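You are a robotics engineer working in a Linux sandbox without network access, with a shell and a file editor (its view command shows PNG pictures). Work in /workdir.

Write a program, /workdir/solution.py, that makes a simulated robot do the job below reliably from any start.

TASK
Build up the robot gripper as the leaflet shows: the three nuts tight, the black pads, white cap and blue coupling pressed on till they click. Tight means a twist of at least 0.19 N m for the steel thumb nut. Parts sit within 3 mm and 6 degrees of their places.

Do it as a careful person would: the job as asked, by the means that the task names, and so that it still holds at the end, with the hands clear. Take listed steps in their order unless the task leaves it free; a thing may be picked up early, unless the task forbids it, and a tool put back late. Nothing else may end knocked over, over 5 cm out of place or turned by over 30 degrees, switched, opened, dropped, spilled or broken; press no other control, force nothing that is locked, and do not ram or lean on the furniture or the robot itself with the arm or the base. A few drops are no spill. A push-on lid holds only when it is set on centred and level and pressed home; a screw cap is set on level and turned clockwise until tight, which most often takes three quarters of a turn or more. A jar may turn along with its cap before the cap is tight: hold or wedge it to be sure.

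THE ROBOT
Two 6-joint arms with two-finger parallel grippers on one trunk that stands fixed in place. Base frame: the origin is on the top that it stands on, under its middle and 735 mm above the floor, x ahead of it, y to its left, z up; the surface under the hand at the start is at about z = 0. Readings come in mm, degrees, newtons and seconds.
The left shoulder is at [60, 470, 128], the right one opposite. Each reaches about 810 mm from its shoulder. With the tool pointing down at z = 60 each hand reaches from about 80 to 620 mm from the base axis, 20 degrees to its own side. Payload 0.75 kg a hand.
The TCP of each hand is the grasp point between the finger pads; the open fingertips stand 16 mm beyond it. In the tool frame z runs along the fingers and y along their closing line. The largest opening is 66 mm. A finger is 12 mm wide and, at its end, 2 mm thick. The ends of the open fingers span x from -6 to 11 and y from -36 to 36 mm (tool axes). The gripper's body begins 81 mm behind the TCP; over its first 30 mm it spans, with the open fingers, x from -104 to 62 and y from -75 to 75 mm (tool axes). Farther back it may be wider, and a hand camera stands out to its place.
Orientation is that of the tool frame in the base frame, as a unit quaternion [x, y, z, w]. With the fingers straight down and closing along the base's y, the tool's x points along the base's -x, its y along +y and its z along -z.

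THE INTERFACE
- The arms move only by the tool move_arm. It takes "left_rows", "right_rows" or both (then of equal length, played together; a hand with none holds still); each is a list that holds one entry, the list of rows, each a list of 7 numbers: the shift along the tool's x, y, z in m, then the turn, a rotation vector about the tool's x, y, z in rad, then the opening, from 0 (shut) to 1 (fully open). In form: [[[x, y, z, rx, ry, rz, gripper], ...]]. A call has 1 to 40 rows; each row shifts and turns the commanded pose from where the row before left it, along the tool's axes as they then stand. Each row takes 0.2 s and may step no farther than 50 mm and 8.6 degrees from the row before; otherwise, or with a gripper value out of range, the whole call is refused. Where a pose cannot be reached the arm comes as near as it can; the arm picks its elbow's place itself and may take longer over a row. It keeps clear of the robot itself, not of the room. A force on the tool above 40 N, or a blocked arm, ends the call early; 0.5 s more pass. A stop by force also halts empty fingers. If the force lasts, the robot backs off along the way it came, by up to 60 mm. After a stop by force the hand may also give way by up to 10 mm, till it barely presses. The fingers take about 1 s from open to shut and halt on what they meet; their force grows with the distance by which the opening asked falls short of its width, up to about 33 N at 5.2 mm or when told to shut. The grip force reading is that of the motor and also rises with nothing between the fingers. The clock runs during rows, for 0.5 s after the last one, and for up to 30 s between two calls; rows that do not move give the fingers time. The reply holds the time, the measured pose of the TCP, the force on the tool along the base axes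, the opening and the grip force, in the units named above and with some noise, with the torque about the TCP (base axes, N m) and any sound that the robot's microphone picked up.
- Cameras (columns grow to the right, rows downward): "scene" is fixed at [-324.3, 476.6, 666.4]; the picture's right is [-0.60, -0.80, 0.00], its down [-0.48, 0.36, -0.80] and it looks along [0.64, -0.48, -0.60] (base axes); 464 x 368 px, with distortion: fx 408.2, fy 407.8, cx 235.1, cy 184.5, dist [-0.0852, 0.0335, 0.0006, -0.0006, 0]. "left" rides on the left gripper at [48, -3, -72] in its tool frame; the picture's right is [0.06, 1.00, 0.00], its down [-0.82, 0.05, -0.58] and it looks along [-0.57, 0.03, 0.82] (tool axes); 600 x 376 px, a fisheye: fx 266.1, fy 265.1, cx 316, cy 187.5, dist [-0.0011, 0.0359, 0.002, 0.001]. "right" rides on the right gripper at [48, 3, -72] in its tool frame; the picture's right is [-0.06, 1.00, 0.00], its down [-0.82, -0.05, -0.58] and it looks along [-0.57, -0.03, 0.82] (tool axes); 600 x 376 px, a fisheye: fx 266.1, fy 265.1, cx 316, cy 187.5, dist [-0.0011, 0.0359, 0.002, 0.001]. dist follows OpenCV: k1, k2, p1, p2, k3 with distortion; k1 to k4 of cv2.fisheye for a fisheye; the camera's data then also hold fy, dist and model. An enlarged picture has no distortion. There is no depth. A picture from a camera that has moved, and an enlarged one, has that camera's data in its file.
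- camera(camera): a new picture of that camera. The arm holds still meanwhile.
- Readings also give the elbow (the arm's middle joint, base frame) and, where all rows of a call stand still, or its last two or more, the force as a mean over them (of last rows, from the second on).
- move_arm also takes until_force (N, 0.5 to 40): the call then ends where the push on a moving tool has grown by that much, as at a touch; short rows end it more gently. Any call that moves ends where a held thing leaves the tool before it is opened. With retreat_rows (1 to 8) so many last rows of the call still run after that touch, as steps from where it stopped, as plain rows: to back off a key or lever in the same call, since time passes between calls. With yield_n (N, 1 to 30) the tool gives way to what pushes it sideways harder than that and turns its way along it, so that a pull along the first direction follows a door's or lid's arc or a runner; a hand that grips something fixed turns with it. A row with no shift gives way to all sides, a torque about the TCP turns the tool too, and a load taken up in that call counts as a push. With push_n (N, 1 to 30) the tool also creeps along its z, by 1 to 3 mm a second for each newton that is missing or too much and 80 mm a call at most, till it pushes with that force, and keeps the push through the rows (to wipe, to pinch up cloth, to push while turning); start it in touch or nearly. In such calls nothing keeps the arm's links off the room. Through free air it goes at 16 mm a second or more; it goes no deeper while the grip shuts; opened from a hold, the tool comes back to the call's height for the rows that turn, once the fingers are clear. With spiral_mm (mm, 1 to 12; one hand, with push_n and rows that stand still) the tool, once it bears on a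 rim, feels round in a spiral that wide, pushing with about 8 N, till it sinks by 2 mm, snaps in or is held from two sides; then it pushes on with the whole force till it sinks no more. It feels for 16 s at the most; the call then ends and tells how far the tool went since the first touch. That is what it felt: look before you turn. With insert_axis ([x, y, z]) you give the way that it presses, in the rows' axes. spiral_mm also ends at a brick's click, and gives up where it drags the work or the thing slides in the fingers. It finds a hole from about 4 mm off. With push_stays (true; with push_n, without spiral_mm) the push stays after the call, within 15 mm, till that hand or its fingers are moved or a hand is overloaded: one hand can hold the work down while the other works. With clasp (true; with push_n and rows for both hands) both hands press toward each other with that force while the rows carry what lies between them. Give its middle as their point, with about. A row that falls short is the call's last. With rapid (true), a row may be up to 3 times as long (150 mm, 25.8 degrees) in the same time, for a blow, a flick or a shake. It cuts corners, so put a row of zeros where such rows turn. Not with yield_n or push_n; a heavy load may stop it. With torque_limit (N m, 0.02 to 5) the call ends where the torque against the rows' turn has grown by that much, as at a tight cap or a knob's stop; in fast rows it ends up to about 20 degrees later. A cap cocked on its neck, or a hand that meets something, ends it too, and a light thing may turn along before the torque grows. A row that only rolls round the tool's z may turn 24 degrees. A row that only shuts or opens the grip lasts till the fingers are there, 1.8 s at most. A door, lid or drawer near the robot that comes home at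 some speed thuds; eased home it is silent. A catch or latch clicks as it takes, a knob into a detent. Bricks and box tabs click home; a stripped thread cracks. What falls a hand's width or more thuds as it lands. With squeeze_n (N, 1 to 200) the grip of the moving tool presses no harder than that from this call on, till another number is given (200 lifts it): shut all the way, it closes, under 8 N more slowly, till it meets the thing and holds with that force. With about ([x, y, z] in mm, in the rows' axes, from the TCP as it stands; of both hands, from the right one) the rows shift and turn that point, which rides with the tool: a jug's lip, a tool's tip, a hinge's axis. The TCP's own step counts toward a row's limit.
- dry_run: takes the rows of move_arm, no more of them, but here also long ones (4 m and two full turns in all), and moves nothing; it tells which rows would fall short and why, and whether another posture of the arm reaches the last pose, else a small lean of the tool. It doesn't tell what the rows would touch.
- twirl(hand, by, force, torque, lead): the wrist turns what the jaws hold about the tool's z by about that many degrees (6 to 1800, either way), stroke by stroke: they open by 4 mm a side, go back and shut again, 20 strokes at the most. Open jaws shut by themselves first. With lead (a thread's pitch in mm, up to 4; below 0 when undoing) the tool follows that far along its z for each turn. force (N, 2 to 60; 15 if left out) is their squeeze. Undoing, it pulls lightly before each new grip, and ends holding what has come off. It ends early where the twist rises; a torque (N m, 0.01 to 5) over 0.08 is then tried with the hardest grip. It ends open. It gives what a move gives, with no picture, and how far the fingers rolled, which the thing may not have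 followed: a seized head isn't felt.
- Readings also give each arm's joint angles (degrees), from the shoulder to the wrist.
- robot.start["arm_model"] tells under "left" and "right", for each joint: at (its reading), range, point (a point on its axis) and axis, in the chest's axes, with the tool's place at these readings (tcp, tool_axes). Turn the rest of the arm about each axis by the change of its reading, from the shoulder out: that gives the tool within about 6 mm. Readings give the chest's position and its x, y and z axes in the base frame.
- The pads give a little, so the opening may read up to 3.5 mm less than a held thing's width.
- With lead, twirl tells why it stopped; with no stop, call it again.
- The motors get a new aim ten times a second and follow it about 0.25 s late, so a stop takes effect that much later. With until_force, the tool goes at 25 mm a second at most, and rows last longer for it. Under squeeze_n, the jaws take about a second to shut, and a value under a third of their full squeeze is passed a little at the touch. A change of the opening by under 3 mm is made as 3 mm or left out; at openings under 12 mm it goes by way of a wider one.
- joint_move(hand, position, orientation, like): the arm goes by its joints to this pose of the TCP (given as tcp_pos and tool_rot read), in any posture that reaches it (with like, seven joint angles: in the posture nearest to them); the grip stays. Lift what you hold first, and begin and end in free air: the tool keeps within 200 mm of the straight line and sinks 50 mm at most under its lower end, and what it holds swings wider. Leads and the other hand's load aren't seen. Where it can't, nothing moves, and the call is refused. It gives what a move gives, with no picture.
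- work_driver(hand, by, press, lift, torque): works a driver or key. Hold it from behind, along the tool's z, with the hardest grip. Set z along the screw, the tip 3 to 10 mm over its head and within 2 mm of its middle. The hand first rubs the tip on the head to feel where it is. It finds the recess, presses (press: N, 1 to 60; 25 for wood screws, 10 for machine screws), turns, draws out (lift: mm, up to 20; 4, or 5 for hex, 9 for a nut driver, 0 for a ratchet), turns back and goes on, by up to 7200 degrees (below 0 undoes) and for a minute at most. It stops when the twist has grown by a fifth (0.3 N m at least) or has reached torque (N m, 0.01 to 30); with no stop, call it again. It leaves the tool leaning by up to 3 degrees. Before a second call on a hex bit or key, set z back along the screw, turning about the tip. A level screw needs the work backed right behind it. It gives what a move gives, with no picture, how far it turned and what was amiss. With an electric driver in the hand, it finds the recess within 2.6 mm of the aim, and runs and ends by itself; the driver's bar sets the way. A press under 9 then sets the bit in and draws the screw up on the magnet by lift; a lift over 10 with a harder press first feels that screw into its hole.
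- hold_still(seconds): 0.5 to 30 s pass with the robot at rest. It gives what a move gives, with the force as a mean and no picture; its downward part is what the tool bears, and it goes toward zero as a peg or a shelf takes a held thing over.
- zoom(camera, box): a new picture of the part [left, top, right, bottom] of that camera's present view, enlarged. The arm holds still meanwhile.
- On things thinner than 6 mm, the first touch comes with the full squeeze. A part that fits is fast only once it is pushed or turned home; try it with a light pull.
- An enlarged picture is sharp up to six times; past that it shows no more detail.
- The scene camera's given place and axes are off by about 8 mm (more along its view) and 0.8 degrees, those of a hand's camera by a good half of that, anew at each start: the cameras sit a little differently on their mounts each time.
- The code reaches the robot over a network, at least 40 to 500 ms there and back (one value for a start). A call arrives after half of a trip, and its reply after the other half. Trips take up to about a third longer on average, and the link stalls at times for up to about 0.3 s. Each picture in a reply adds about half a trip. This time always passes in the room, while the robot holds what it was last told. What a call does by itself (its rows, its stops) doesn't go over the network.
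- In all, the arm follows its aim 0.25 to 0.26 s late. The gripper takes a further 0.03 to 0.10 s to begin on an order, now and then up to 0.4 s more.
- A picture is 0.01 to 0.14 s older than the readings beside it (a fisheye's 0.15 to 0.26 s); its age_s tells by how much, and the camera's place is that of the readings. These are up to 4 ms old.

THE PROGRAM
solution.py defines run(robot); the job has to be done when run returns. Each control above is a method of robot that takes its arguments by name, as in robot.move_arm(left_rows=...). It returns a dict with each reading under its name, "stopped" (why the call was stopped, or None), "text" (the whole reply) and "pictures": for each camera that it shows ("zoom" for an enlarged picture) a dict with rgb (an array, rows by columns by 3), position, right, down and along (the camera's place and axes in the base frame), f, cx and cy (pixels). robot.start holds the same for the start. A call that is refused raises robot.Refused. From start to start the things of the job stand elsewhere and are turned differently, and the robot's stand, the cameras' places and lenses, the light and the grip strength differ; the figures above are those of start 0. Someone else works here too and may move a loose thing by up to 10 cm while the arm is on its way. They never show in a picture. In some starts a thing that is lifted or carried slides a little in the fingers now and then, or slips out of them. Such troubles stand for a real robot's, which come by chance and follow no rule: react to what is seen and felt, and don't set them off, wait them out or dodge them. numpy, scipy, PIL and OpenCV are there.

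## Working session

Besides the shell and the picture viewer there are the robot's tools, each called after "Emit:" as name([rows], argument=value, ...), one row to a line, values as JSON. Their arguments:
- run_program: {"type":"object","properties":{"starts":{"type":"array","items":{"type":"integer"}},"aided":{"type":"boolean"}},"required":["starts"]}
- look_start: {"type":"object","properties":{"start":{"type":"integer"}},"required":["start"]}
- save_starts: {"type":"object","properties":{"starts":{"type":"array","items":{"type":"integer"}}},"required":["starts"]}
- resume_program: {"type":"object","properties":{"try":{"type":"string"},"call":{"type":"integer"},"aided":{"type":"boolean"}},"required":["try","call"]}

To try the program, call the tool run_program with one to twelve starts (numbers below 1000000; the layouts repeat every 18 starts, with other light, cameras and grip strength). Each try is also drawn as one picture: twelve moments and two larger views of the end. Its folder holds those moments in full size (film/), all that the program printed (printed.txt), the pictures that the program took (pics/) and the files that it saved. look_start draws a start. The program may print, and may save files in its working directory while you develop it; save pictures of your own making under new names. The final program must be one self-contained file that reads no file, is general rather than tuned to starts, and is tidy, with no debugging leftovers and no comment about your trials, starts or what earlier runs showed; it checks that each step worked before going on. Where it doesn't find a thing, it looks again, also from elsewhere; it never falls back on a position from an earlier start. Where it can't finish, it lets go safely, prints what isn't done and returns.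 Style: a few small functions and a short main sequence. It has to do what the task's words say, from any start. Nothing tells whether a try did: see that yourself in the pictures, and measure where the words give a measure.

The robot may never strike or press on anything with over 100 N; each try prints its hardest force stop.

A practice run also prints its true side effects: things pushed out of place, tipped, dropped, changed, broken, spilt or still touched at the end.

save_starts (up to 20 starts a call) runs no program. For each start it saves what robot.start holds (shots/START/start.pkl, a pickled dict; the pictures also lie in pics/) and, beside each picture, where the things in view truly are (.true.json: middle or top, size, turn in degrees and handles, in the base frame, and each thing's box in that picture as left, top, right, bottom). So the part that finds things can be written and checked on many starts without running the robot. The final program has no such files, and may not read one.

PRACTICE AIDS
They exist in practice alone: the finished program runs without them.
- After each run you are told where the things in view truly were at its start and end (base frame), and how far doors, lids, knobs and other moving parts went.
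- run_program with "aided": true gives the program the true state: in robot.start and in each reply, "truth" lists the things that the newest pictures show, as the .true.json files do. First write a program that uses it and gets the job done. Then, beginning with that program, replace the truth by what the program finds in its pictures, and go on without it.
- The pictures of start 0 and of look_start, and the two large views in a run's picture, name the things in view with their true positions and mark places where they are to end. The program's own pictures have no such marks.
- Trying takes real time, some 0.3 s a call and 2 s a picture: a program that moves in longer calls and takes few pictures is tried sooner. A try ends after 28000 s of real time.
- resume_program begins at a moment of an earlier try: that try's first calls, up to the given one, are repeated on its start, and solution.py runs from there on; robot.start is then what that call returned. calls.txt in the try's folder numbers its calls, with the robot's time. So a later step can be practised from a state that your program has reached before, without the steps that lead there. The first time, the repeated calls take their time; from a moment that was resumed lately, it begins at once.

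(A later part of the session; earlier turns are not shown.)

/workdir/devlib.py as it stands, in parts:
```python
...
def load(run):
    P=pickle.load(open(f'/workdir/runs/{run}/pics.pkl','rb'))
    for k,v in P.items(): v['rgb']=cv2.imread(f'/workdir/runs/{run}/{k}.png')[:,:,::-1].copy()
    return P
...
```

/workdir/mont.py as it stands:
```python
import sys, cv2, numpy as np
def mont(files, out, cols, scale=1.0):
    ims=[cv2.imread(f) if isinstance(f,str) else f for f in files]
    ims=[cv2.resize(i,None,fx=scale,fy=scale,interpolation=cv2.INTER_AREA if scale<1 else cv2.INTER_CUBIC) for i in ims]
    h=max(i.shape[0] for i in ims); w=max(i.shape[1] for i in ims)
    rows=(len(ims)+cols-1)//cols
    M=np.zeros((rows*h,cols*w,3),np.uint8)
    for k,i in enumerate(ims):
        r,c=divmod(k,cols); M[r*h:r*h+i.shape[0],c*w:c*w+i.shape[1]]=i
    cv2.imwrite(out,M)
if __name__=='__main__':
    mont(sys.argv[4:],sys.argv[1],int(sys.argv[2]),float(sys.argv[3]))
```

```bash
cd /workdir && cat src/c_vision.py src/d_kin.py devlib.py
```

```text
# ---------------------------------------------------------------- fitting shapes to pictures

class View:
    """An enlarged picture, the pose of its camera and the solids that may hide things in it."""

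    def __init__(self, picture, pose, screens=()):
        self.rgb = picture["rgb"]
        self.f, self.centre = picture["f"], np.array([picture["cx"], picture["cy"]])
        self.pose, self.screens = pose, list(screens)
        self.tone = np.log(self.rgb.astype(np.float32) + 20)
        self.cache = {}

    def project(self, points):
        local = apply(inv(self.pose), points)
        return self.centre + self.f * local[..., :2] / np.maximum(local[..., 2:], 1.0)

    def on_plane(self, pixels, height):
        pixels = np.asarray(pixels, float)
        rays = np.concatenate([(pixels - self.centre) / self.f, np.ones(pixels.shape[:-1] + (1,))], -1)
        rays = rays @ self.pose[:3, :3].T
        return self.pose[:3, 3] + rays * (height - self.pose[2, 3]) / np.minimum(rays[..., 2:], -1e-3)

    def slopes(self, sigma):
        """The colour gradient's tensor (xx, xy, yy) at one scale."""
        if sigma not in self.cache:
            smooth = cv2.GaussianBlur(self.tone, (0, 0), sigma)
            gx = cv2.Sobel(smooth, cv2.CV_32F, 1, 0, scale=sigma / 8)
            gy = cv2.Sobel(smooth, cv2.CV_32F, 0, 1, scale=sigma / 8)
            self.cache[sigma] = np.dstack([(a * b).mean(2) for a, b in ((gx, gx), (gx, gy), (gy, gy))])
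        return self.cache[sigma]

    def edges(self, blur):
        """How surely an edge of each of 12 directions passes near each pixel."""
        key = ("edges", blur)
        if key not in self.cache:
            if blur:
                size = 2 * int(round(blur * 0.6)) + 1
                disc = cv2.getStructuringElement(cv2.MORPH_RECT, (size, size))
                maps = [cv2.GaussianBlur(cv2.dilate(m, disc), (0, 0), blur * 0.7) for m in self.edges(0)]
            else:
                xx, xy, yy = cv2.split(self.slopes(1.3))
                total = xx + yy + 1e-9
                strength = total / (total + EDGE_STEP ** 2)
                c, s = (xx - yy) / total, 2 * xy / total
                maps = [strength * np.maximum(c * np.cos(a) + s * np.sin(a), 0) ** 3
                        for a in np.arange(12, dtype=np.float32) * np.float32(np.pi / 6)]
            self.cache[key] = np.array(maps)
        return self.cache[key]


EDGE_STEP = 0.018


def blocked(points, eye, planes):
    """Which points the convex solid (rows of n, d with n x <= d) hides from the eye."""
    rate = (eye - points) @ planes[:, :3].T
    room = planes[:, 3] - 0.15 - points @ planes[:, :3].T
    t = room / np.where(np.abs(rate) < 1e-9, 1e-9, rate)
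    enter = np.where(rate < 0, t, 0).max(1)
    leave = np.where(rate >= 0, t, 1).min(1)
    return enter < leave


class Outline:
    """The edge points of a shape that a view can see, and how they move with the shape's pose."""

    def __init__(self, view, shape, pose):
        self.view = view
        eye = apply(inv(pose), view.pose[:3, 3])
        points, tangents = shape.edges_from(eye)
        world = apply(pose, points)
        pixels = view.project(world)
        seen = (pixels > 4).all(1) & (pixels < np.array(view.rgb.shape[1::-1]) - 5).all(1)
        self.own = ~np.any([blocked(points, eye, planes) for planes in shape.solids], 0)
        seen &= self.own
        for other, where in view.screens:
            back = inv(where)
            for planes in other.solids:
                seen[seen] = ~blocked(apply(back, world[seen]), apply(back, view.pose[:3, 3]), planes)
        self.seen = seen
        self.points, self.pixels = points[seen], pixels[seen]
        along = unit(view.project(apply(pose, self.points + 0.1 * tangents[seen])) - self.pixels)
        self.normals = along[:, ::-1] * [1, -1]
        self.sector = np.round(np.arctan2(self.normals[:, 1], self.normals[:, 0]) * 12 / np.pi).astype(int) % 12
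        self.motion = np.stack([(view.project(apply(pose @ nudge(step), self.points)) - self.pixels) / 0.01
                                for step in np.eye(6) * 0.01], -1)

    def support(self, steps, blur):
        """Per step of the pose and per point: how well the picture shows that edge."""
        maps = self.view.edges(blur)
        u = np.rint(self.pixels[:, 0] + steps @ self.motion[:, 0].T).astype(int).clip(0, maps.shape[2] - 1)
        v = np.rint(self.pixels[:, 1] + steps @ self.motion[:, 1].T).astype(int).clip(0, maps.shape[1] - 1)
        return maps[self.sector, v, u]

    def offsets(self, reach):
        """Per point: the distance in pixels to the likeliest edge across it, and its weight."""
        span = np.arange(-reach - 1, reach + 1.01, 0.5)
        at = (self.pixels[:, None] + span[None, :, None] * self.normals[:, None]).astype(np.float32)
        tensor = cv2.remap(self.view.slopes(1.0), at[..., 0], at[..., 1], cv2.INTER_CUBIC,
                           borderMode=cv2.BORDER_REPLICATE)
        nx, ny = self.normals[:, :1], self.normals[:, 1:]
        power = np.maximum(tensor[..., 0] * nx * nx + 2 * tensor[..., 1] * nx * ny + tensor[..., 2] * ny * ny, 0)
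        straight = power / (np.abs(tensor[..., 0] + tensor[..., 2]) + 1e-9)
        size = np.sqrt(power)
        left, mid, right = size[:, :-2], size[:, 1:-1], size[:, 2:]
        weight = (mid > left) * (mid >= right) * (power / (power + EDGE_STEP ** 2) * straight ** 3)[:, 1:-1]
        best = (weight * np.exp(-(span[1:-1] / reach) ** 2)).argmax(1)
        rows = np.arange(len(best))
        a, b, c = left[rows, best], mid[rows, best], right[rows, best]
        return span[1:-1][best] + 0.25 * (a - c) / np.minimum(a - 2 * b + c, -1e-9), weight[rows, best]


def outlines_of(views, shape, pose):
    return [o for o in (Outline(view, shape, pose) for view in views) if len(o.points) > 5]


def match(views, shape, pose):
    """The share of the shape's visible edges that the pictures bear out."""
    found = [o.support(np.zeros((1, 6)), 1.5)[0] for o in outlines_of(views, shape, pose)]
    return float(np.concatenate(found).mean()) if found else 0.0


def search(views, shape, guess, spread):
    """Coarse to fine random search within the spread (6 x 6, a root of the covariance) of a guess."""
    random = np.random.default_rng(0)
    mean, root = np.zeros(6), np.eye(6)
    for _ in range(7):
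        outlines = outlines_of(views, shape, guess @ nudge(spread @ mean))
        if not outlines:
            break
        wobble = np.mean([np.sqrt(((o.motion @ spread @ root) ** 2).sum((1, 2)).mean()) for o in outlines])
        blur = next((b for b in (12, 6, 3) if wobble > 3 * b), 1.5)
        tries = random.standard_normal((1200, 6)) @ root.T
        tries[0] = 0
        score = np.concatenate([o.support(tries @ spread.T, blur) for o in outlines], 1).mean(1)
        best = tries[np.argsort(0.002 * ((mean + tries) ** 2).sum(1) - score)[:30]]
        centre = best[:8].mean(0)
        root = np.linalg.cholesky((best - centre).T @ (best - centre) / 20 + 0.03 * root @ root.T)
        mean = mean + centre
        if wobble < 2:
            break
    return guess @ nudge(spread @ mean)


def polish(views, shape, pose, guess, spread):
    """Least squares on the distances to the edges; gives the pose and what the pictures tell of it."""
    prior = np.linalg.inv(spread @ spread.T)
    told = np.zeros((6, 6))
    for reach, scale in ((5, 2.0), (3, 1.0), (2.5, 0.7), (2.5, 0.6)):
        outlines = outlines_of(views, shape, pose)
        if not outlines:
            break
        gaps, weights = (np.concatenate(x) for x in zip(*[o.offsets(reach) for o in outlines]))
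        slope = np.concatenate([np.einsum("ni,nij->nj", o.normals, o.motion) for o in outlines])
        so_far, step = six_of(inv(guess) @ pose), np.zeros(6)
        for _ in range(6):
            w = 0.3 * weights / (1 + ((gaps - slope @ step) / scale) ** 2) ** 2
            told = slope.T @ (slope * w[:, None])
            step = np.linalg.solve(told + prior, slope.T @ (w * gaps) - prior @ so_far)
        pose = pose @ nudge(step)
    return pose, told


def fit(views, shape, guess, sigma, frame=None):
    """The pose near a guess at which the shape suits the pictures best, its match and its information.

    sigma holds the guess's six uncertainties, along the axes of frame (else the shape's own)."""
    spread = np.diag(np.asarray(sigma, float))
    if frame is not None:
        spread = np.kron(np.eye(2), guess[:3, :3].T @ frame[:3, :3]) @ spread
    pose, told = polish(views, shape, search(views, shape, guess, spread), guess, spread)
    return pose, match(views, shape, pose), told


# ---------------------------------------------------------------- the arms' kinematics

UPPER, UPPER_RISE, FOREARM, HAND = 305.85, 78.77, 300.0, 199.75
LOWEST = np.array([-175, -104, 2, -175, -105, -175])
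HIGHEST = np.array([175, 70, 178, 175, 126, 175])
SIGN = {"left": -1, "right": 1}
MOUNT = {"left": nudge([47.5, -3.0, -70.7, -28.06, -26.45, 83.65]),
         "right": nudge([47.5, 2.9, -71.7, -26.87, -28.52, 90.24])}


def shoulder(side):
    return np.array([60.0, -470.0 * SIGN[side], 128.0])


def forward(side, q):
    """The pose of the TCP at six joint angles."""
    s = SIGN[side]
    elbow = shift(*shoulder(side)) @ rz(s * q[0]) @ ry(q[1] - UPPER_RISE) @ shift(UPPER)
    wrist = elbow @ ry(q[2] - 90 + UPPER_RISE) @ shift(FOREARM)
    return wrist @ rx(s * q[3]) @ ry(q[4]) @ rx(s * q[5]) @ shift(HAND) @ ry(90)


def inverse(side, pose):
    """The joint angles, elbow up, that bring the TCP to a pose (or nearest, with a straight arm)."""
    s = SIGN[side]
    wrist = pose[:3, 3] - HAND * pose[:3, 2] - shoulder(side)
    far = np.clip(np.linalg.norm(wrist), 20, UPPER + FOREARM - 1e-6)
    rise = np.degrees(np.arctan2(wrist[2], np.hypot(wrist[0], wrist[1])))
    above = np.degrees(np.arccos((UPPER ** 2 + far ** 2 - FOREARM ** 2) / (2 * UPPER * far)))
    below = np.degrees(np.arccos((FOREARM ** 2 + far ** 2 - UPPER ** 2) / (2 * FOREARM * far)))
    heading = np.degrees(np.arctan2(wrist[1], wrist[0]))
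    q1 = UPPER_RISE - rise - above
    m = inv(rz(heading) @ ry(below - rise)) @ pose @ ry(-90)
    return np.array([s * heading, q1, 90 - q1 - rise + below,
                     s * np.degrees(np.arctan2(m[1, 0], -m[2, 0])),
                     np.degrees(np.arccos(np.clip(m[0, 0], -1, 1))),
                     s * np.degrees(np.arctan2(m[0, 1], m[0, 2]))])


import pickle, sys, time, json, glob
for _f in ['0_head','a_geometry','b_shapes','c_vision','d_kin']:
    exec(compile(open(f'/workdir/src/{_f}.py').read(),_f,'exec'))
np.set_printoptions(precision=2, suppress=True, linewidth=200)
from mont import mont
def campose(c):
    T=np.eye(4); T[:3,:3]=Rotation.from_matrix(np.array([c['right'],c['down'],c['along']]).T).as_matrix(); T[:3,3]=c['position']; return T
def toolpose(r,side):
    T=np.eye(4); T[:3,:3]=Rotation.from_quat(r[side+'_tool_rot']).as_matrix(); T[:3,3]=r[side+'_tcp_pos']; return T
def load(run):
    P=pickle.load(open(f'/workdir/runs/{run}/pics.pkl','rb'))
    for k,v in P.items(): v['rgb']=cv2.imread(f'/workdir/runs/{run}/{k}.png')[:,:,::-1].copy()
    return P
def draw(view,items,scale=1,im=None):
    im=view.rgb[:,:,::-1].copy() if im is None else im
    if scale!=1: im=cv2.resize(im,None,fx=scale,fy=scale,interpolation=cv2.INTER_CUBIC)
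    for shape,pose,col in items:
        o=Outline(view,shape,pose)
        for u,v in (o.pixels+0.5)*scale-0.5: cv2.circle(im,(int(round(u*8)),int(round(v*8))),6,col,-1,cv2.LINE_AA,3)
    return im
def fingers(w,m=1.5):
    s=Shape()
    for sg in (-1,1):
        pts=[]
        for x0,x1,z,y0,y1 in [(-8,8,17,0,3),(-30,30,-52,2,22),(-30,30,-75,2,22)]:
            for x in (x0-m,x1+m):
                for y in (y0-m,y1+m): pts.append((x,sg*(w/2+y),z+(m if z>0 else 0)))
        s.hull(pts)
    return s
def calib_shape(fn,p,free,obs,iters=4,reach=(4,3,2.5,2.5,2.5,2.5,2.5),psig=None):
    """obs: list of [views, pose, guess, sigma]"""
    p=dict(p); p0=dict(p)
    for it in range(iters):
        S=fn(p); Sd=[fn(dict(p,**{k:p[k]+1e-4})) for k in free]
        H=np.eye(len(free))*1.0; g=np.array([(p0[k]-p[k]) for k in free])*1.0; parts=[]; allr=[]
        for ob in obs:
            views,pose,guess,sig=ob
            A=[];B=[];r=[];w=[]
            for v in views:
                o=Outline(v,S,pose)
                if len(o.points)<6: continue
                d,ww=o.offsets(reach[it]); eye=apply(inv(pose),v.pose[:3,3])
                cols=[]
                for s in Sd:
                    q=s.edges_from(eye)[0]
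                    cols.append(((v.project(apply(pose,q[o.seen]))-o.pixels)*o.normals).sum(1)/1e-4 if len(q)==len(o.seen) else np.zeros(len(d)))
                A.append(np.einsum('ni,nij->nj',o.normals,o.motion)); B.append(np.array(cols).T); r.append(d); w.append(ww/(1+(d/(reach[it]*0.5))**2)**2)
            A,B,r,w=map(np.concatenate,(A,B,r,w)); allr.append(r[w>0.3])
            pr=np.diag(1/np.array(sig,float)**2)
            Haa=A.T@(A*w[:,None])+pr; Hab=A.T@(B*w[:,None]); ga=A.T@(w*r)-pr@six_of(inv(guess)@pose)
            H+=B.T@(B*w[:,None])-Hab.T@np.linalg.solve(Haa,Hab); g+=B.T@(w*r)-Hab.T@np.linalg.solve(Haa,ga)
            parts.append((Haa,Hab,ga))
        dp=np.linalg.solve(H,g)
        for k,x in zip(free,dp): p[k]+=x
        for ob,(Haa,Hab,ga) in zip(obs,parts): ob[1]=ob[1]@nudge(np.linalg.solve(Haa,ga-Hab@dp))
    print('rms',np.concatenate(allr).std(),{k:round(float(v),2) for k,v in p.items()})
    return p
def plot(panels,cols,out='v/a.png',w=300,h=220):
    ims=[]
    for title,series in panels:
        im=np.full((h,w,3),255,np.uint8); X=np.concatenate([s[0] for s in series]); Y=np.concatenate([s[1] for s in series])
        x0,x1,y0,y1=X.min(),X.max()+1e-9,Y.min(),Y.max()+1e-9
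        f=lambda x,y:(int(10+(x-x0)/(x1-x0)*(w-20)),int(h-10-(y-y0)/(y1-y0)*(h-35)))
        if y0<0<y1: cv2.line(im,f(x0,0),f(x1,0),(200,200,200))
        for s,c in zip(series,[(0,0,255),(255,0,0),(0,160,0),(0,0,0),(200,0,200),(0,160,200)]*3):
            pts=[f(x,y) for x,y in zip(s[0],s[1])]
            if len(s)<3: cv2.polylines(im,[np.array(pts)],False,c)
            for p in pts: cv2.circle(im,p,2,c,-1)
        cv2.putText(im,f'{title} x{x0:.1f}:{x1:.1f} y{y0:.2f}:{y1:.2f}',(3,14),0,0.42,(0,0,0)); cv2.rectangle(im,(0,0),(w,h),0); ims.append(im)
    mont(ims,out,cols)
def cal_of(start):
    x=pickle.load(open('/workdir/cal3.pkl','rb'))[0]; i={0:0,1:1,3:2}[start]; y=x[i*27:i*27+27]
    return {'right':y[3:15],'left':y[15:27]}
def truecam(c,side,cal):
    q=inverse(side,campose(c)@inv(MOUNT[side])); tool=forward(side,q+cal[side][:6])
    return tool,tool@MOUNT[side]@nudge(cal[side][6:])
```

```bash
cd /workdir && cat t1.py t5.py t6.py t7.py mont.py; cat dev0.py kin.py
```

```text
exec(open('devlib.py').read())
def body(p):
    s=Shape(2.0)
    R,w,ri=p['R'],p['w']/2,p['ri']; a=np.degrees(np.arcsin(w/R)); ro=np.sqrt(R*R-w*w)
    for k in range(3):
        M=rz(120*k)
        s.ring(R,0,first=120*k+a+1,last=120*k+120-a-1).path([(ro,w),(ri,w),(ri,-w),(ro,-w)],0,M)
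        for sg in (-1,1):
            x,y,_=apply(M@rz(sg*p['as']),[p['rs'],0,0]); s.ring(p['ds']/2,p['zs'],x,y)
        x,y,_=apply(M,[p['rp'],0,0]); s.ring(p['dp']/2,p['zp'],x,y)
    s.ring(p['dc']/2-p['cc'],p['hc']).rod(p['dc']/2,0,p['hc']-1)
    s.ring(p['dn']/2-p['cn'],p['hn'],-p['rn']).rod(p['dn']/2,0,p['hn']-1,-p['rn'])
    return s
BP=dict(R=80,w=25.6,ri=27.3,rs=68.5,ds=8.5,zs=0.5,rp=43.3,dp=8,zp=-3.7,dc=8,cc=1,hc=43.8,dn=8,cn=1,hn=11,rn=62.6); BP['as']=32
if __name__=='__main__':
    P=load('007_start0'); B=body(BP); ims=[]
    G=shift(277,-14,50)@rz(1.6)
    for k in ['right0','right1','right2','left0','left1','left2']:
        side=k.rstrip('0123456789')
        v=View(P[k],campose(P[k]),[(fingers(66),toolpose(P[k]['reading'],side))])
        t=time.time(); T,m,_=fit([v],B,G,[10,10,10,3,3,3]); print(k,six_of(T),m,time.time()-t)
        ims.append(draw(v,[(B,T,(0,255,0))]))
    mont(ims,'v/a.png',3)
# joint calibration weighted with the fits' information
exec(open('t1.py').read().split("if __name__")[0])
BP={'R': 80.0, 'w': 25.57, 'ri': 27.08, 'rs': 68.28, 'ds': 8.76, 'zs': 0.89, 'rp': 43.15, 'dp': 8.02, 'zp': -2.59, 'dc': 8.01, 'cc': 1.04, 'hc': 44.77, 'dn': 7.87, 'cn': 0.94, 'hn': 11.53, 'rn': 62.16, 'as': 32.0}
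B=body(BP); D=pickle.load(open('cal1.pkl','rb')); out=[]
for m,T in D:
    c=dict(m[3]); c['rgb']=cv2.imread(f'runs/{m[0]}/{m[1]}{m[2]}.png')[:,:,::-1].copy()
    v=View(c,campose(c),[(fingers(66),toolpose(c['reading'],m[1]))])
    T2,info=polish([v],B,T,T,np.eye(6)*30)
    out.append(dict(run=m[0],side=m[1],q=inverse(m[1],campose(c)@inv(MOUNT[m[1]])),obs=inv(v.pose)@T2,info=info,match=match([v],B,T2),moved=six_of(inv(toolpose(c['reading'],m[1]))@campose(c)@inv(MOUNT[m[1]])),age=c['age_s']))
pickle.dump(out,open('cal2.pkl','wb'))
print(np.median([np.sqrt(np.diag(np.linalg.inv(o['info']))) for o in out],0).round(3).tolist(),np.min([o['match'] for o in out]))
exec(open('devlib.py').read())
D=pickle.load(open('cal2.pkl','rb'))
def lever(side,q):
    out=[]
    for j in range(6):
        d=np.zeros(6); d[j]=0.01
        a,b=forward(side,q+d),forward(side,q-d)
        f=lambda T,z,x=0:apply(T,[x,0,z])[2]
        out.append([-(f(a,-200)-f(b,-200))/np.radians(0.02)/500,-(f(a,-100)-f(a,-200)-f(b,-100)+f(b,-200))/np.radians(0.02)/100,-(f(a,-100,-100)-f(a,-100)-f(b,-100,-100)+f(b,-100))/np.radians(0.02)/100])
    return np.array(out)
for r in D: r['g']=lever(r['side'],r['q'])
runs=sorted({r['run'] for r in D})
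def solve(nf,feat,name,extra=None):
    # x: per run body(3)+2*12 ; global: H, scale, feats
    def model(x,r):
        i=runs.index(r['run']); y=x[i*27:i*27+27]; a=y[3:15] if r['side']=='right' else y[15:27]; G=x[81:]
        O=r['obs'].copy(); O[:3,3]*=1+G[1]/100
        return six_of(inv(shift(y[0],y[1],G[0])@rz(y[2]))@forward(r['side'],r['q']+a[:6]+feat(r,G[2:]))@MOUNT[r['side']]@nudge(a[6:])@O)
    x=np.r_[np.tile(np.r_[285,-20,0,np.zeros(24)],3),56,0,np.zeros(nf)]
    pr=np.r_[np.tile(np.r_[0,0,0,np.tile([1,1,1,.3,.6,.6,.25,.25,.12,1.5,1.5,1.5],2)],3),0,0,np.ones(nf)*.3]
    for it in range(4):
        E=np.array([model(x,r) for r in D]); J=np.zeros((len(D),6,len(x)))
        for n,r in enumerate(D):
            i=runs.index(r['run']); o=3 if r['side']=='right' else 15
            for k in [*range(i*27,i*27+3),*range(i*27+o,i*27+o+12),*range(81,len(x))]:
                d=np.zeros(len(x)); d[k]=1e-3; J[n,:,k]=(model(x+d,r)-E[n])/1e-3
        w=np.array([3,3,3,7,7,7.])[None]*np.ones((len(D),1))
        if it>1: w=w/np.sqrt(1+((E*w)**2).sum(1,keepdims=True)/12)
        A=np.vstack([(J*w[...,None]).reshape(-1,len(x)),np.diag(pr)]); x=x-np.linalg.lstsq(A,np.r_[(E*w).ravel(),pr*x],rcond=None)[0]
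    E=np.array([model(x,r) for r in D])
    print(name,'rms',E.std(0),'mad',1.48*np.median(np.abs(E),0),'glob',x[81:],'sd',np.sqrt(np.diag(np.linalg.inv(A.T@A)))[81:])
    return x,E
if __name__=='__main__':
    x,E=solve(0,lambda r,G:0,'none')
    x,E=solve(5,lambda r,G:np.r_[0,G[0]*r['g'][1,0],G[1]*r['g'][2,0],G[2]*r['g'][3,1],G[3]*r['g'][4,1],G[4]*r['g'][5,2]],'lin')
    x,E=solve(8,lambda r,G:np.r_[0,G[0]*r['g'][1,0],G[1]*r['g'][2,0],G[2]*r['g'][3,1]+G[5]*np.tanh(r['g'][3,1]*20),G[3]*r['g'][4,1]+G[6]*np.tanh(r['g'][4,1]*20),G[4]*r['g'][5,2]+G[7]*np.tanh(r['g'][5,2]*20)],'lin+sign')
    for i in range(3): print(x[i*27:i*27+3],x[i*27+3:i*27+15],x[i*27+15:i*27+27])
    pickle.dump((x,E),open('cal3.pkl','wb'))
    for n in np.argsort(-np.abs(E[:,3:]).max(1))[:8]: print(D[n]['run'],D[n]['side'],E[n],D[n]['match'],np.sqrt(np.diag(np.linalg.inv(D[n]['info']))),D[n]['moved'])
exec(open('devlib.py').read())
def tip(p):
    s=Shape(1.0); L=30
    a=np.array([p['x1'],p['a'],p['z']]); b=np.array([p['x0'],p['a'],p['z']]); c=a+[0,p['t'],0]
    s.line(a,b).line(b,b+np.array([-p['k'],p['b'],-1])*L).line(c,c+np.array([p['k'],p['c'],-1])*L).line(a,c)
    s.block([100,101],[0,1],[0,1])
    return s
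def pair(p,w):
    t=tip(p); s=Shape()
    for sg in (1,-1): s.add((t.points+[0,w/2,0])*[1,sg,1],t.tangents*[1,sg,1])
    return s.block([100,101],[0,1],[0,1])
p=dict(x1=6,x0=-6,a=0,z=16,t=2,k=0.3,b=0.02,c=0.25)
V=[]
for st,run,names in [(0,'008_start0',[s+g for s in('right','left') for g in ('100','60','30','15')])]+[(s,f'007_start{s}',[x+str(k) for x in('right','left') for k in (0,1,2,3)]) for s in (0,1,3)]:
    P=load(run); cal=cal_of(st)
    for n in names:
        side=n.rstrip('0123456789'); tool,cam=truecam(P[n],side,cal)
        V.append((st,side,View(P[n],inv(tool)@cam),P[n]['reading'][side+'_grip_width']))
ims=[]
for st,side,v,w in V:
    T,m,_=fit([v],pair(p,w),np.eye(4),[3,2,3,.3,.3,.3]); print(st,side,w,six_of(T),round(m,2))
    ims.append(draw(v,[(pair(p,w),T,(0,255,0))]))
mont([ims[i] for i in (0,2,4,7,16,28)],'v/a.png',3,0.8)
import sys, cv2, numpy as np
def mont(files, out, cols, scale=1.0):
    ims=[cv2.imread(f) if isinstance(f,str) else f for f in files]
    ims=[cv2.resize(i,None,fx=scale,fy=scale,interpolation=cv2.INTER_AREA if scale<1 else cv2.INTER_CUBIC) for i in ims]
    h=max(i.shape[0] for i in ims); w=max(i.shape[1] for i in ims)
    rows=(len(ims)+cols-1)//cols
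    M=np.zeros((rows*h,cols*w,3),np.uint8)
    for k,i in enumerate(ims):
        r,c=divmod(k,cols); M[r*h:r*h+i.shape[0],c*w:c*w+i.shape[1]]=i
    cv2.imwrite(out,M)
if __name__=='__main__':
    mont(sys.argv[4:],sys.argv[1],int(sys.argv[2]),float(sys.argv[3]))
import numpy as np, cv2, pickle, time
from scipy.spatial.transform import Rotation as Rot
np.set_printoptions(precision=2, suppress=True, linewidth=200)
def down(yaw=0, pitch=0):
    return Rot.from_euler('z',yaw,degrees=True).as_matrix()@Rot.from_euler('y',pitch,degrees=True).as_matrix()@np.diag([-1.,1,-1])
class Arm:
    def __init__(s, robot, side):
        s.robot=robot; s.side=side; s.r=robot.start; s.g=1.0
        s.cp,s.cR=s.pose()
    def pose(s):
        return np.array(s.r[s.side+'_tcp_pos']), Rot.from_quat(s.r[s.side+'_tool_rot']).as_matrix()
    def rows(s,p,R,g,step=30,astep=8):
        rv=Rot.from_matrix(s.cR.T@R).as_rotvec()
        n=int(max(1,np.ceil(np.linalg.norm(p-s.cp)/step),np.ceil(np.degrees(np.linalg.norm(rv))/astep)))
        out=[];Rk=s.cR
        for k in range(n):
            out.append(list(Rk.T@(p-s.cp)/n/1000)+list(rv/n)+[g])
            Rk=Rk@Rot.from_rotvec(rv/n).as_matrix()
        return out
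    def go(s,p,R=None,g=None,step=30,still=0,**kw):
        p=np.array(p,float); R=s.cR if R is None else R; s.g=s.g if g is None else g
        rows=s.rows(p,R,s.g,step)+[[0]*6+[s.g]]*still
        rows=[[float(v) for v in r] for r in rows]
        for i in range(0,len(rows),40):
            s.r=s.robot.move_arm(**{s.side+'_rows':[rows[i:i+40]]},**kw)
        s.cp,s.cR=p,R
        return s.r
    def show(s,tag=''):
        p,R=s.pose()
        print(tag,'t',s.r['t'],'cmd',s.cp,'err',p-s.cp,'rot',np.degrees(Rot.from_matrix(R@s.cR.T).as_rotvec()),'F',s.r[s.side+'_force'],'w',s.r[s.side+'_grip_width'],s.r['stopped'],list(s.r['pictures']),s.r[s.side+'_joint angles'])
def project(cam,P):
    P=np.atleast_2d(P)-cam['position']
    x,y,z=P@cam['right'],P@cam['down'],P@cam['along']
    if cam.get('model')=='fisheye':
        r=np.hypot(x,y)+1e-9; th=np.arctan2(r,z); k=cam['dist']
        d=th*(1+k[0]*th**2+k[1]*th**4+k[2]*th**6+k[3]*th**8)/r
        return np.c_[cam['cx']+cam['f']*x*d,cam['cy']+cam['fy']*y*d]
    return np.c_[cam['cx']+cam['f']*x/z,cam['cy']+cam['f']*y/z]
PICS={}
def keep(name,r,arm=None):
    p=list(r['pictures'].values())[0]
    cv2.imwrite(name+'.png',p['rgb'][:,:,::-1])
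    PICS[name]=dict({k:v for k,v in p.items() if k!='rgb'},reading={k:v for k,v in arm.r.items() if k not in('pictures','text')} if arm else None)
    pickle.dump(PICS,open('pics.pkl','wb'))
    return p
LO=np.array([-175,-104,2,-175,-105,-175]); HI=np.array([175,70,178,175,126,175])
def reach(side,p,R):
    q=ik(side,np.array(p,float),R,None)
    return q is not None and (q>LO+3).all() and (q<HI-3).all() and q[2]>20
def aim(side,c,R,dist,off=20):
    cam=R@np.array([48,3 if side=='right' else -3,-72.])
    d=R@np.array([-np.sin(np.radians(off)),0,np.cos(np.radians(off))])
    return np.array(c)-d*dist-cam
def boxat(arm,c,half):
    p,R=arm.pose(); s=arm.side; st=arm.robot.start
    R0=Rot.from_quat(st[s+'_tool_rot']).as_matrix(); cam=dict(st['pictures'][s])
    for k in ('right','down','along'): cam[k]=R@R0.T@cam[k]
    cam['position']=p+R@R0.T@(cam['position']-st[s+'_tcp_pos'])
    u,v=project(cam,np.array(c,float))[0]
    u=int(np.clip(u,half,600-half)); v=int(np.clip(v,half,376-half))
    return [u-half,v-half,u+half,v+half]
import numpy as np
from scipy.spatial.transform import Rotation as Rot
def rx(a): c,s=np.cos(np.radians(a)),np.sin(np.radians(a)); return np.array([[1,0,0],[0,c,-s],[0,s,c]])
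def ry(a): c,s=np.cos(np.radians(a)),np.sin(np.radians(a)); return np.array([[c,0,s],[0,1,0],[-s,0,c]])
def rz(a): c,s=np.cos(np.radians(a)),np.sin(np.radians(a)); return np.array([[c,-s,0],[s,c,0],[0,0,1]])
UP,UPA,FORE,HAND=305.94,78.69,300.,200.
def fk(side,q):
    s=-1 if side=='left' else 1
    R=rz(s*q[0]); p=np.array([60,-s*470,128.1])
    p=p+R@ry(q[1]-UPA)@[UP,0,0]
    R=R@ry(q[1]+q[2]-90); p=p+R@[FORE,0,0]
    R=R@rx(s*q[3])@ry(q[4])@rx(s*q[5])
    return p+R@[HAND,0,0],R@ry(90)
def ik(side,p,R,near):
    s=-1 if side=='left' else 1
    w=p-R[:,2]*HAND-[60,-s*470,128.1]
    r=np.hypot(w[0],w[1]); d=np.linalg.norm(w)
    if d>UP+FORE-0.5: return None
    el=np.degrees(np.arctan2(w[2],r))
    a=np.degrees(np.arccos((UP**2+d*d-FORE**2)/(2*UP*d))); b=np.degrees(np.arccos((FORE**2+d*d-UP**2)/(2*FORE*d)))
    q1=s*np.degrees(np.arctan2(w[1],w[0])); q2=UPA-el-a; q3=90-q2-(el-b)
    M=(rz(s*q1)@ry(q2+q3-90)).T@R@ry(-90)
    q5=np.degrees(np.arccos(np.clip(M[0,0],-1,1)))
    q4=s*np.degrees(np.arctan2(M[1,0],-M[2,0])); q6=s*np.degrees(np.arctan2(M[0,1],M[0,2]))
    return np.array([q1,q2,q3,q4,q5,q6])
```

View /workdir/start0/pics/000_scene.png

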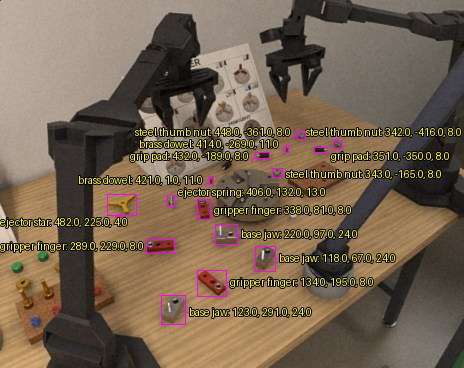

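```bash
cd /workdir && ls runs runs/006_start0 runs/008_start0 shots/0 shots/0/pics; python3 mont.py v/a.png 4 0.62 runs/006_start0/{jaw,finger,star,spring,dowel,nut}{0,1}.png; python3 mont.py v/b.png 4 0.62 runs/006_start0/{pad,cap,coup,cork}{0,1}.png
```

```text
runs:
002_start1
003_start0
004_start0
005_start0
006_start0
007_start0
007_start1
007_start3
008_start0
009_start0
009_start1
010_start1

runs/006_start0:
calls.txt
cap0.png
cap1.png
cork0.png
cork1.png
coup0.png
coup1.png
dowel0.png
dowel1.png
film
film.png
finger0.png
finger1.png
jaw0.png
jaw1.png
nut0.png
nut1.png
pad0.png
pad1.png
pics
pics.pkl
printed.txt
solution.py
spring0.png
spring1.png
star0.png
star1.png

runs/008_start0:
L.pkl
calls.txt
film
film.png
left100.png
left15.png
left30.png
left60.png
log.txt
pics
pics.pkl
printed.txt
right100.png
right15.png
right30.png
right60.png
solution.py

shots/0:
pics
start.pkl

shots/0/pics:
000_left.json
000_left.png
000_left.true.json
000_right.json
000_right.png
000_right.true.json
000_scene.json
000_scene.png
000_scene.true.json
```

View /workdir/v/a.png

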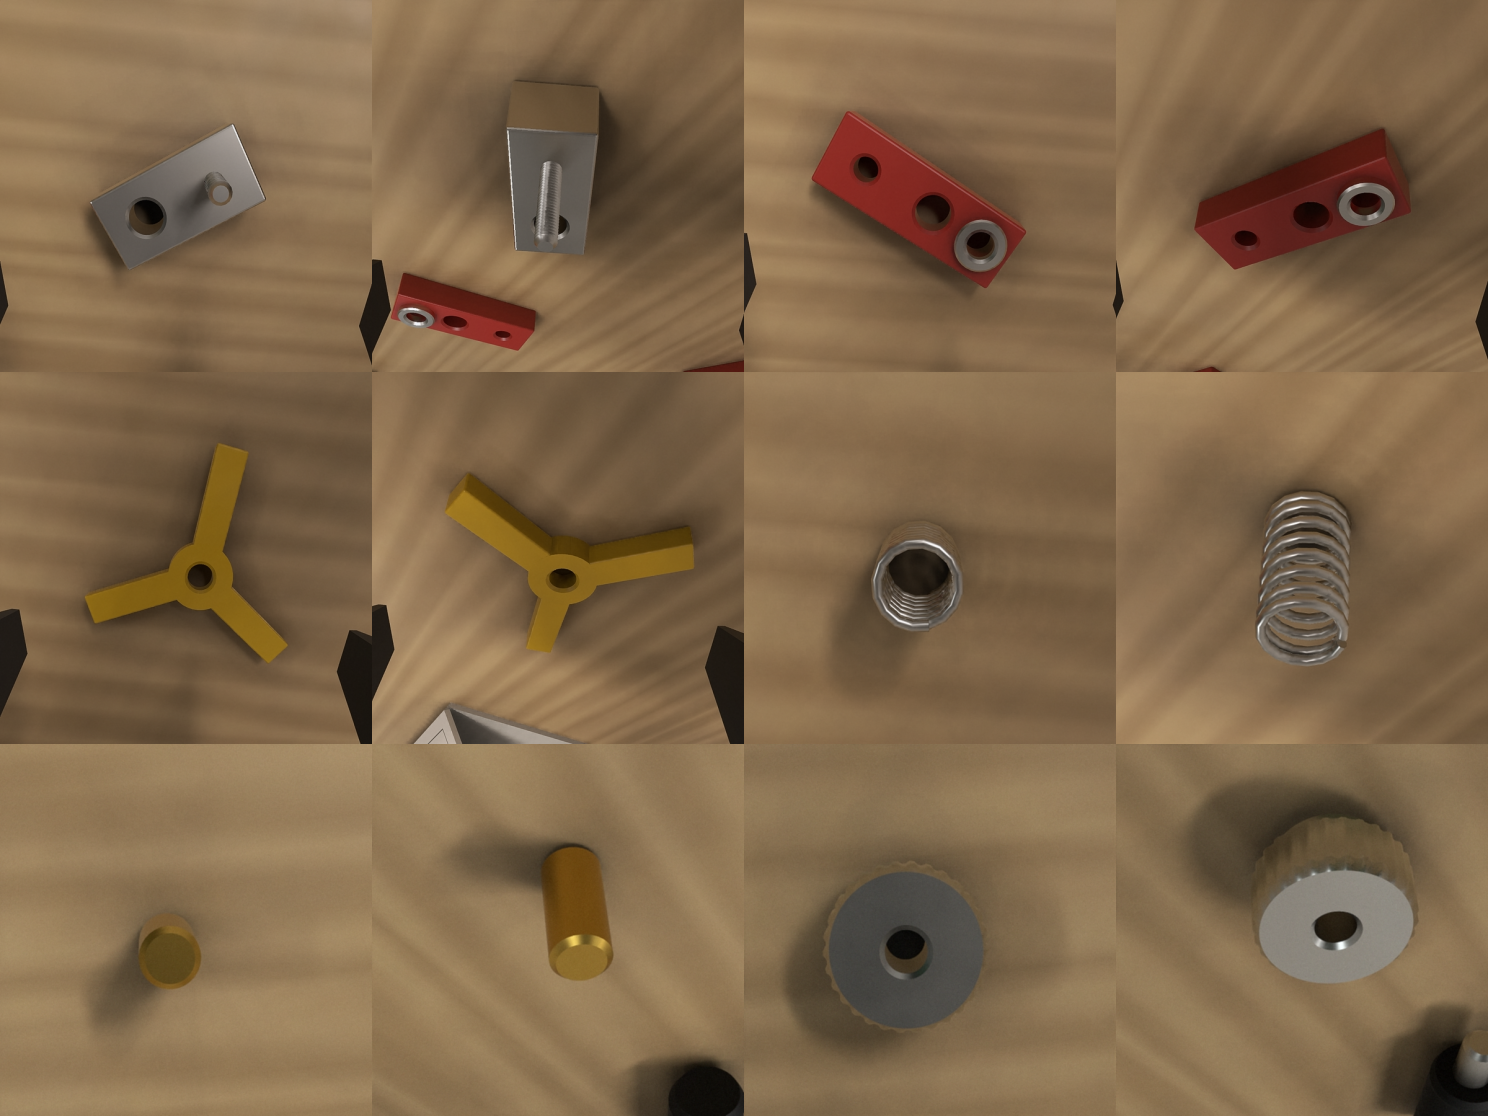

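View /workdir/v/b.png

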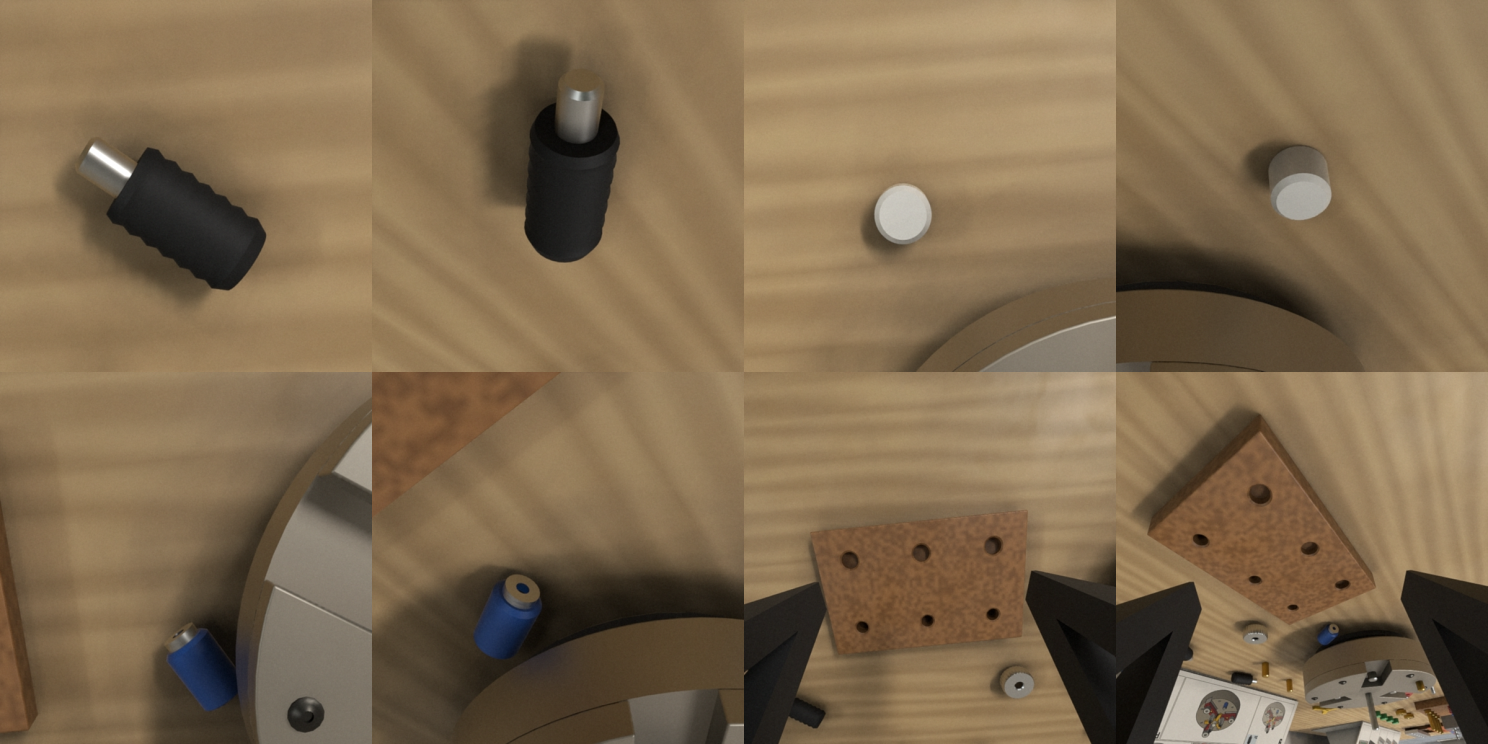

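```bash
cd /workdir && ls runs/00[2345]_start*/ v; cat runs/006_start0/solution.py | head -60; python3 - <<'E'
import json
d=json.load(open('shots/0/pics/000_scene.true.json'))
print(type(d)); 
for x in (d if isinstance(d,list) else d.get('things',d)): print(x)
E
```

```text
runs/002_start1/:
calls.txt
film
film.png
pics
printed.txt
solution.py
z0.png
z1.png
z2.png
z3.png
z4.png
z5.png

runs/003_start0/:
calls.txt
film
film.png
pics
printed.txt
solution.py

runs/004_start0/:
b0.png
b1.png
b2.png
b3.png
b4.png
b5.png
calls.txt
film
film.png
pics
pics.pkl
printed.txt
solution.py
z0.png
z1.png
z2.png
z3.png
z4.png
z5.png

runs/005_start0/:
calls.txt
f0.png
f10.png
f3.png
f6.png
film
film.png
g0_10.png
g0_3.png
g90_10.png
g90_3.png
pics
pics.pkl
printed.txt
solution.py

v:
a.png
b.png
import numpy as np
from scipy.spatial.transform import Rotation as Rot
def rx(a): c,s=np.cos(np.radians(a)),np.sin(np.radians(a)); return np.array([[1,0,0],[0,c,-s],[0,s,c]])
def ry(a): c,s=np.cos(np.radians(a)),np.sin(np.radians(a)); return np.array([[c,0,s],[0,1,0],[-s,0,c]])
def rz(a): c,s=np.cos(np.radians(a)),np.sin(np.radians(a)); return np.array([[c,-s,0],[s,c,0],[0,0,1]])
UP,UPA,FORE,HAND=305.94,78.69,300.,200.
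def fk(side,q):
    s=-1 if side=='left' else 1
    R=rz(s*q[0]); p=np.array([60,-s*470,128.1])
    p=p+R@ry(q[1]-UPA)@[UP,0,0]
    R=R@ry(q[1]+q[2]-90); p=p+R@[FORE,0,0]
    R=R@rx(s*q[3])@ry(q[4])@rx(s*q[5])
    return p+R@[HAND,0,0],R@ry(90)
def ik(side,p,R,near):
    s=-1 if side=='left' else 1
    w=p-R[:,2]*HAND-[60,-s*470,128.1]
    r=np.hypot(w[0],w[1]); d=np.linalg.norm(w)
    if d>UP+FORE-0.5: return None
    el=np.degrees(np.arctan2(w[2],r))
    a=np.degrees(np.arccos((UP**2+d*d-FORE**2)/(2*UP*d))); b=np.degrees(np.arccos((FORE**2+d*d-UP**2)/(2*FORE*d)))
    q1=s*np.degrees(np.arctan2(w[1],w[0])); q2=UPA-el-a; q3=90-q2-(el-b)
    M=(rz(s*q1)@ry(q2+q3-90)).T@R@ry(-90)
    q5=np.degrees(np.arccos(np.clip(M[0,0],-1,1)))
    q4=s*np.degrees(np.arctan2(M[1,0],-M[2,0])); q6=s*np.degrees(np.arctan2(M[0,1],M[0,2]))
    return np.array([q1,q2,q3,q4,q5,q6])
import numpy as np, cv2, pickle, time
from scipy.spatial.transform import Rotation as Rot
np.set_printoptions(precision=2, suppress=True, linewidth=200)
def down(yaw=0, pitch=0):
    return Rot.from_euler('z',yaw,degrees=True).as_matrix()@Rot.from_euler('y',pitch,degrees=True).as_matrix()@np.diag([-1.,1,-1])
class Arm:
    def __init__(s, robot, side):
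        s.robot=robot; s.side=side; s.r=robot.start; s.g=1.0
        s.cp,s.cR=s.pose()
    def pose(s):
        return np.array(s.r[s.side+'_tcp_pos']), Rot.from_quat(s.r[s.side+'_tool_rot']).as_matrix()
    def rows(s,p,R,g,step=30,astep=8):
        rv=Rot.from_matrix(s.cR.T@R).as_rotvec()
        n=int(max(1,np.ceil(np.linalg.norm(p-s.cp)/step),np.ceil(np.degrees(np.linalg.norm(rv))/astep)))
        out=[];Rk=s.cR
        for k in range(n):
            out.append(list(Rk.T@(p-s.cp)/n/1000)+list(rv/n)+[g])
            Rk=Rk@Rot.from_rotvec(rv/n).as_matrix()
        return out
    def go(s,p,R=None,g=None,step=30,still=0,**kw):
        p=np.array(p,float); R=s.cR if R is None else R; s.g=s.g if g is None else g
        rows=s.rows(p,R,s.g,step)+[[0]*6+[s.g]]*still
        rows=[[float(v) for v in r] for r in rows]
        for i in range(0,len(rows),40):
            s.r=s.robot.move_arm(**{s.side+'_rows':[rows[i:i+40]]},**kw)
        s.cp,s.cR=p,R
        return s.r
    def show(s,tag=''):
        p,R=s.pose()
        print(tag,'t',s.r['t'],'cmd',s.cp,'err',p-s.cp,'rot',np.degrees(Rot.from_matrix(R@s.cR.T).as_rotvec()),'F',s.r[s.side+'_force'],'w',s.r[s.side+'_grip_width'],s.r['stopped'],list(s.r['pictures']),s.r[s.side+'_joint angles'])
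def project(cam,P):
    P=np.atleast_2d(P)-cam['position']
    x,y,z=P@cam['right'],P@cam['down'],P@cam['along']
    if cam.get('model')=='fisheye':
        r=np.hypot(x,y)+1e-9; th=np.arctan2(r,z); k=cam['dist']
<class 'dict'>
{'name': 'base jaw', 'centre': [220.0, 97.0, 24.0], 'size': [48.0, 24.0, 48.0], 'yaw': 54.0, 'tilt': 0, 'foot_top_z': [0.0, 48.0], 'box': [215, 224, 237, 244]}
{'name': 'brass dowel', 'centre': [421.0, 1.0, 11.0], 'size': [10.0, 10.0, 21.0], 'yaw': -7.0, 'tilt': 0, 'foot_top_z': [0.0, 21.0], 'box': [209, 176, 213, 184]}
{'name': 'gripper finger', 'centre': [338.0, 81.0, 8.0], 'size': [62.0, 22.0, 15.0], 'yaw': 155.0, 'tilt': 0, 'foot_top_z': [0.0, 15.0], 'box': [197, 199, 210, 219]}
{'name': 'base jaw', 'centre': [118.0, 67.0, 24.0], 'size': [48.0, 24.0, 48.0], 'yaw': 112.0, 'tilt': 0, 'foot_top_z': [0.0, 48.0], 'box': [255, 246, 275, 271]}
{'name': 'brass dowel', 'centre': [414.0, -269.0, 11.0], 'size': [10.0, 10.0, 21.0], 'yaw': 69.0, 'tilt': 0, 'foot_top_z': [0.0, 21.0], 'box': [285, 145, 288, 152]}
{'name': 'gripper finger', 'centre': [134.0, 195.0, 8.0], 'size': [62.0, 22.0, 15.0], 'yaw': 8.0, 'tilt': 0, 'foot_top_z': [0.0, 15.0], 'box': [197, 270, 226, 296]}
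{'name': 'base jaw', 'centre': [123.0, 291.0, 24.0], 'size': [48.0, 24.0, 48.0], 'yaw': 121.0, 'tilt': 0, 'foot_top_z': [0.0, 48.0], 'box': [161, 295, 185, 324]}
{'name': 'brass dowel', 'centre': [401.0, -82.0, 11.0], 'size': [10.0, 10.0, 21.0], 'yaw': -19.0, 'tilt': 0, 'foot_top_z': [0.0, 21.0]}
{'name': 'gripper finger', 'centre': [289.0, 229.0, 8.0], 'size': [62.0, 22.0, 15.0], 'yaw': -119.0, 'tilt': 0, 'foot_top_z': [0.0, 15.0], 'box': [146, 239, 174, 253]}
{'name': 'ejector spring', 'centre': [406.0, 132.0, 13.0], 'size': [15.0, 15.0, 26.0], 'yaw': 19.0, 'tilt': 0, 'foot_top_z': [0.0, 26.0], 'box': [167, 195, 174, 206]}
{'name': 'ejector star', 'centre': [482.0, 225.0, 4.0], 'size': [74.0, 64.0, 8.0], 'yaw': 20.0, 'tilt': 0, 'foot_top_z': [0.0, 8.0], 'box': [107, 194, 136, 215]}
{'name': 'steel thumb nut', 'centre': [342.0, -416.0, 8.0], 'size': [26.0, 26.0, 15.0], 'yaw': 156.0, 'tilt': 0, 'foot_top_z': [0.0, 15.0], 'box': [333, 140, 342, 148]}
{'name': 'grip pad', 'centre': [432.0, -189.0, 8.0], 'size': [17.0, 17.0, 39.0], 'yaw': 59.0, 'tilt': 90, 'foot_top_z': [0.0, 17.0], 'box': [255, 152, 269, 158]}
{'name': 'steel thumb nut', 'centre': [448.0, -361.0, 8.0], 'size': [26.0, 26.0, 15.0], 'yaw': 74.0, 'tilt': 0, 'foot_top_z': [0.0, 15.0], 'box': [297, 131, 305, 139]}
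{'name': 'grip pad', 'centre': [351.0, -350.0, 8.0], 'size': [17.0, 17.0, 39.0], 'yaw': -129.0, 'tilt': 90, 'foot_top_z': [0.0, 17.0], 'box': [314, 147, 327, 152]}
{'name': 'steel thumb nut', 'centre': [343.0, -165.0, 8.0], 'size': [26.0, 26.0, 15.0], 'yaw': 56.0, 'tilt': 0, 'foot_top_z': [0.0, 15.0], 'box': [272, 168, 282, 177]}
```

```bash
cd /workdir && python3 mont.py v/a.png 3 0.8 runs/004_start0/z{0,1,2,3,4,5}.png; python3 mont.py v/b.png 3 0.8 runs/004_start0/b{0,1,2,3,4,5}.png
```

```text
(no output)
```

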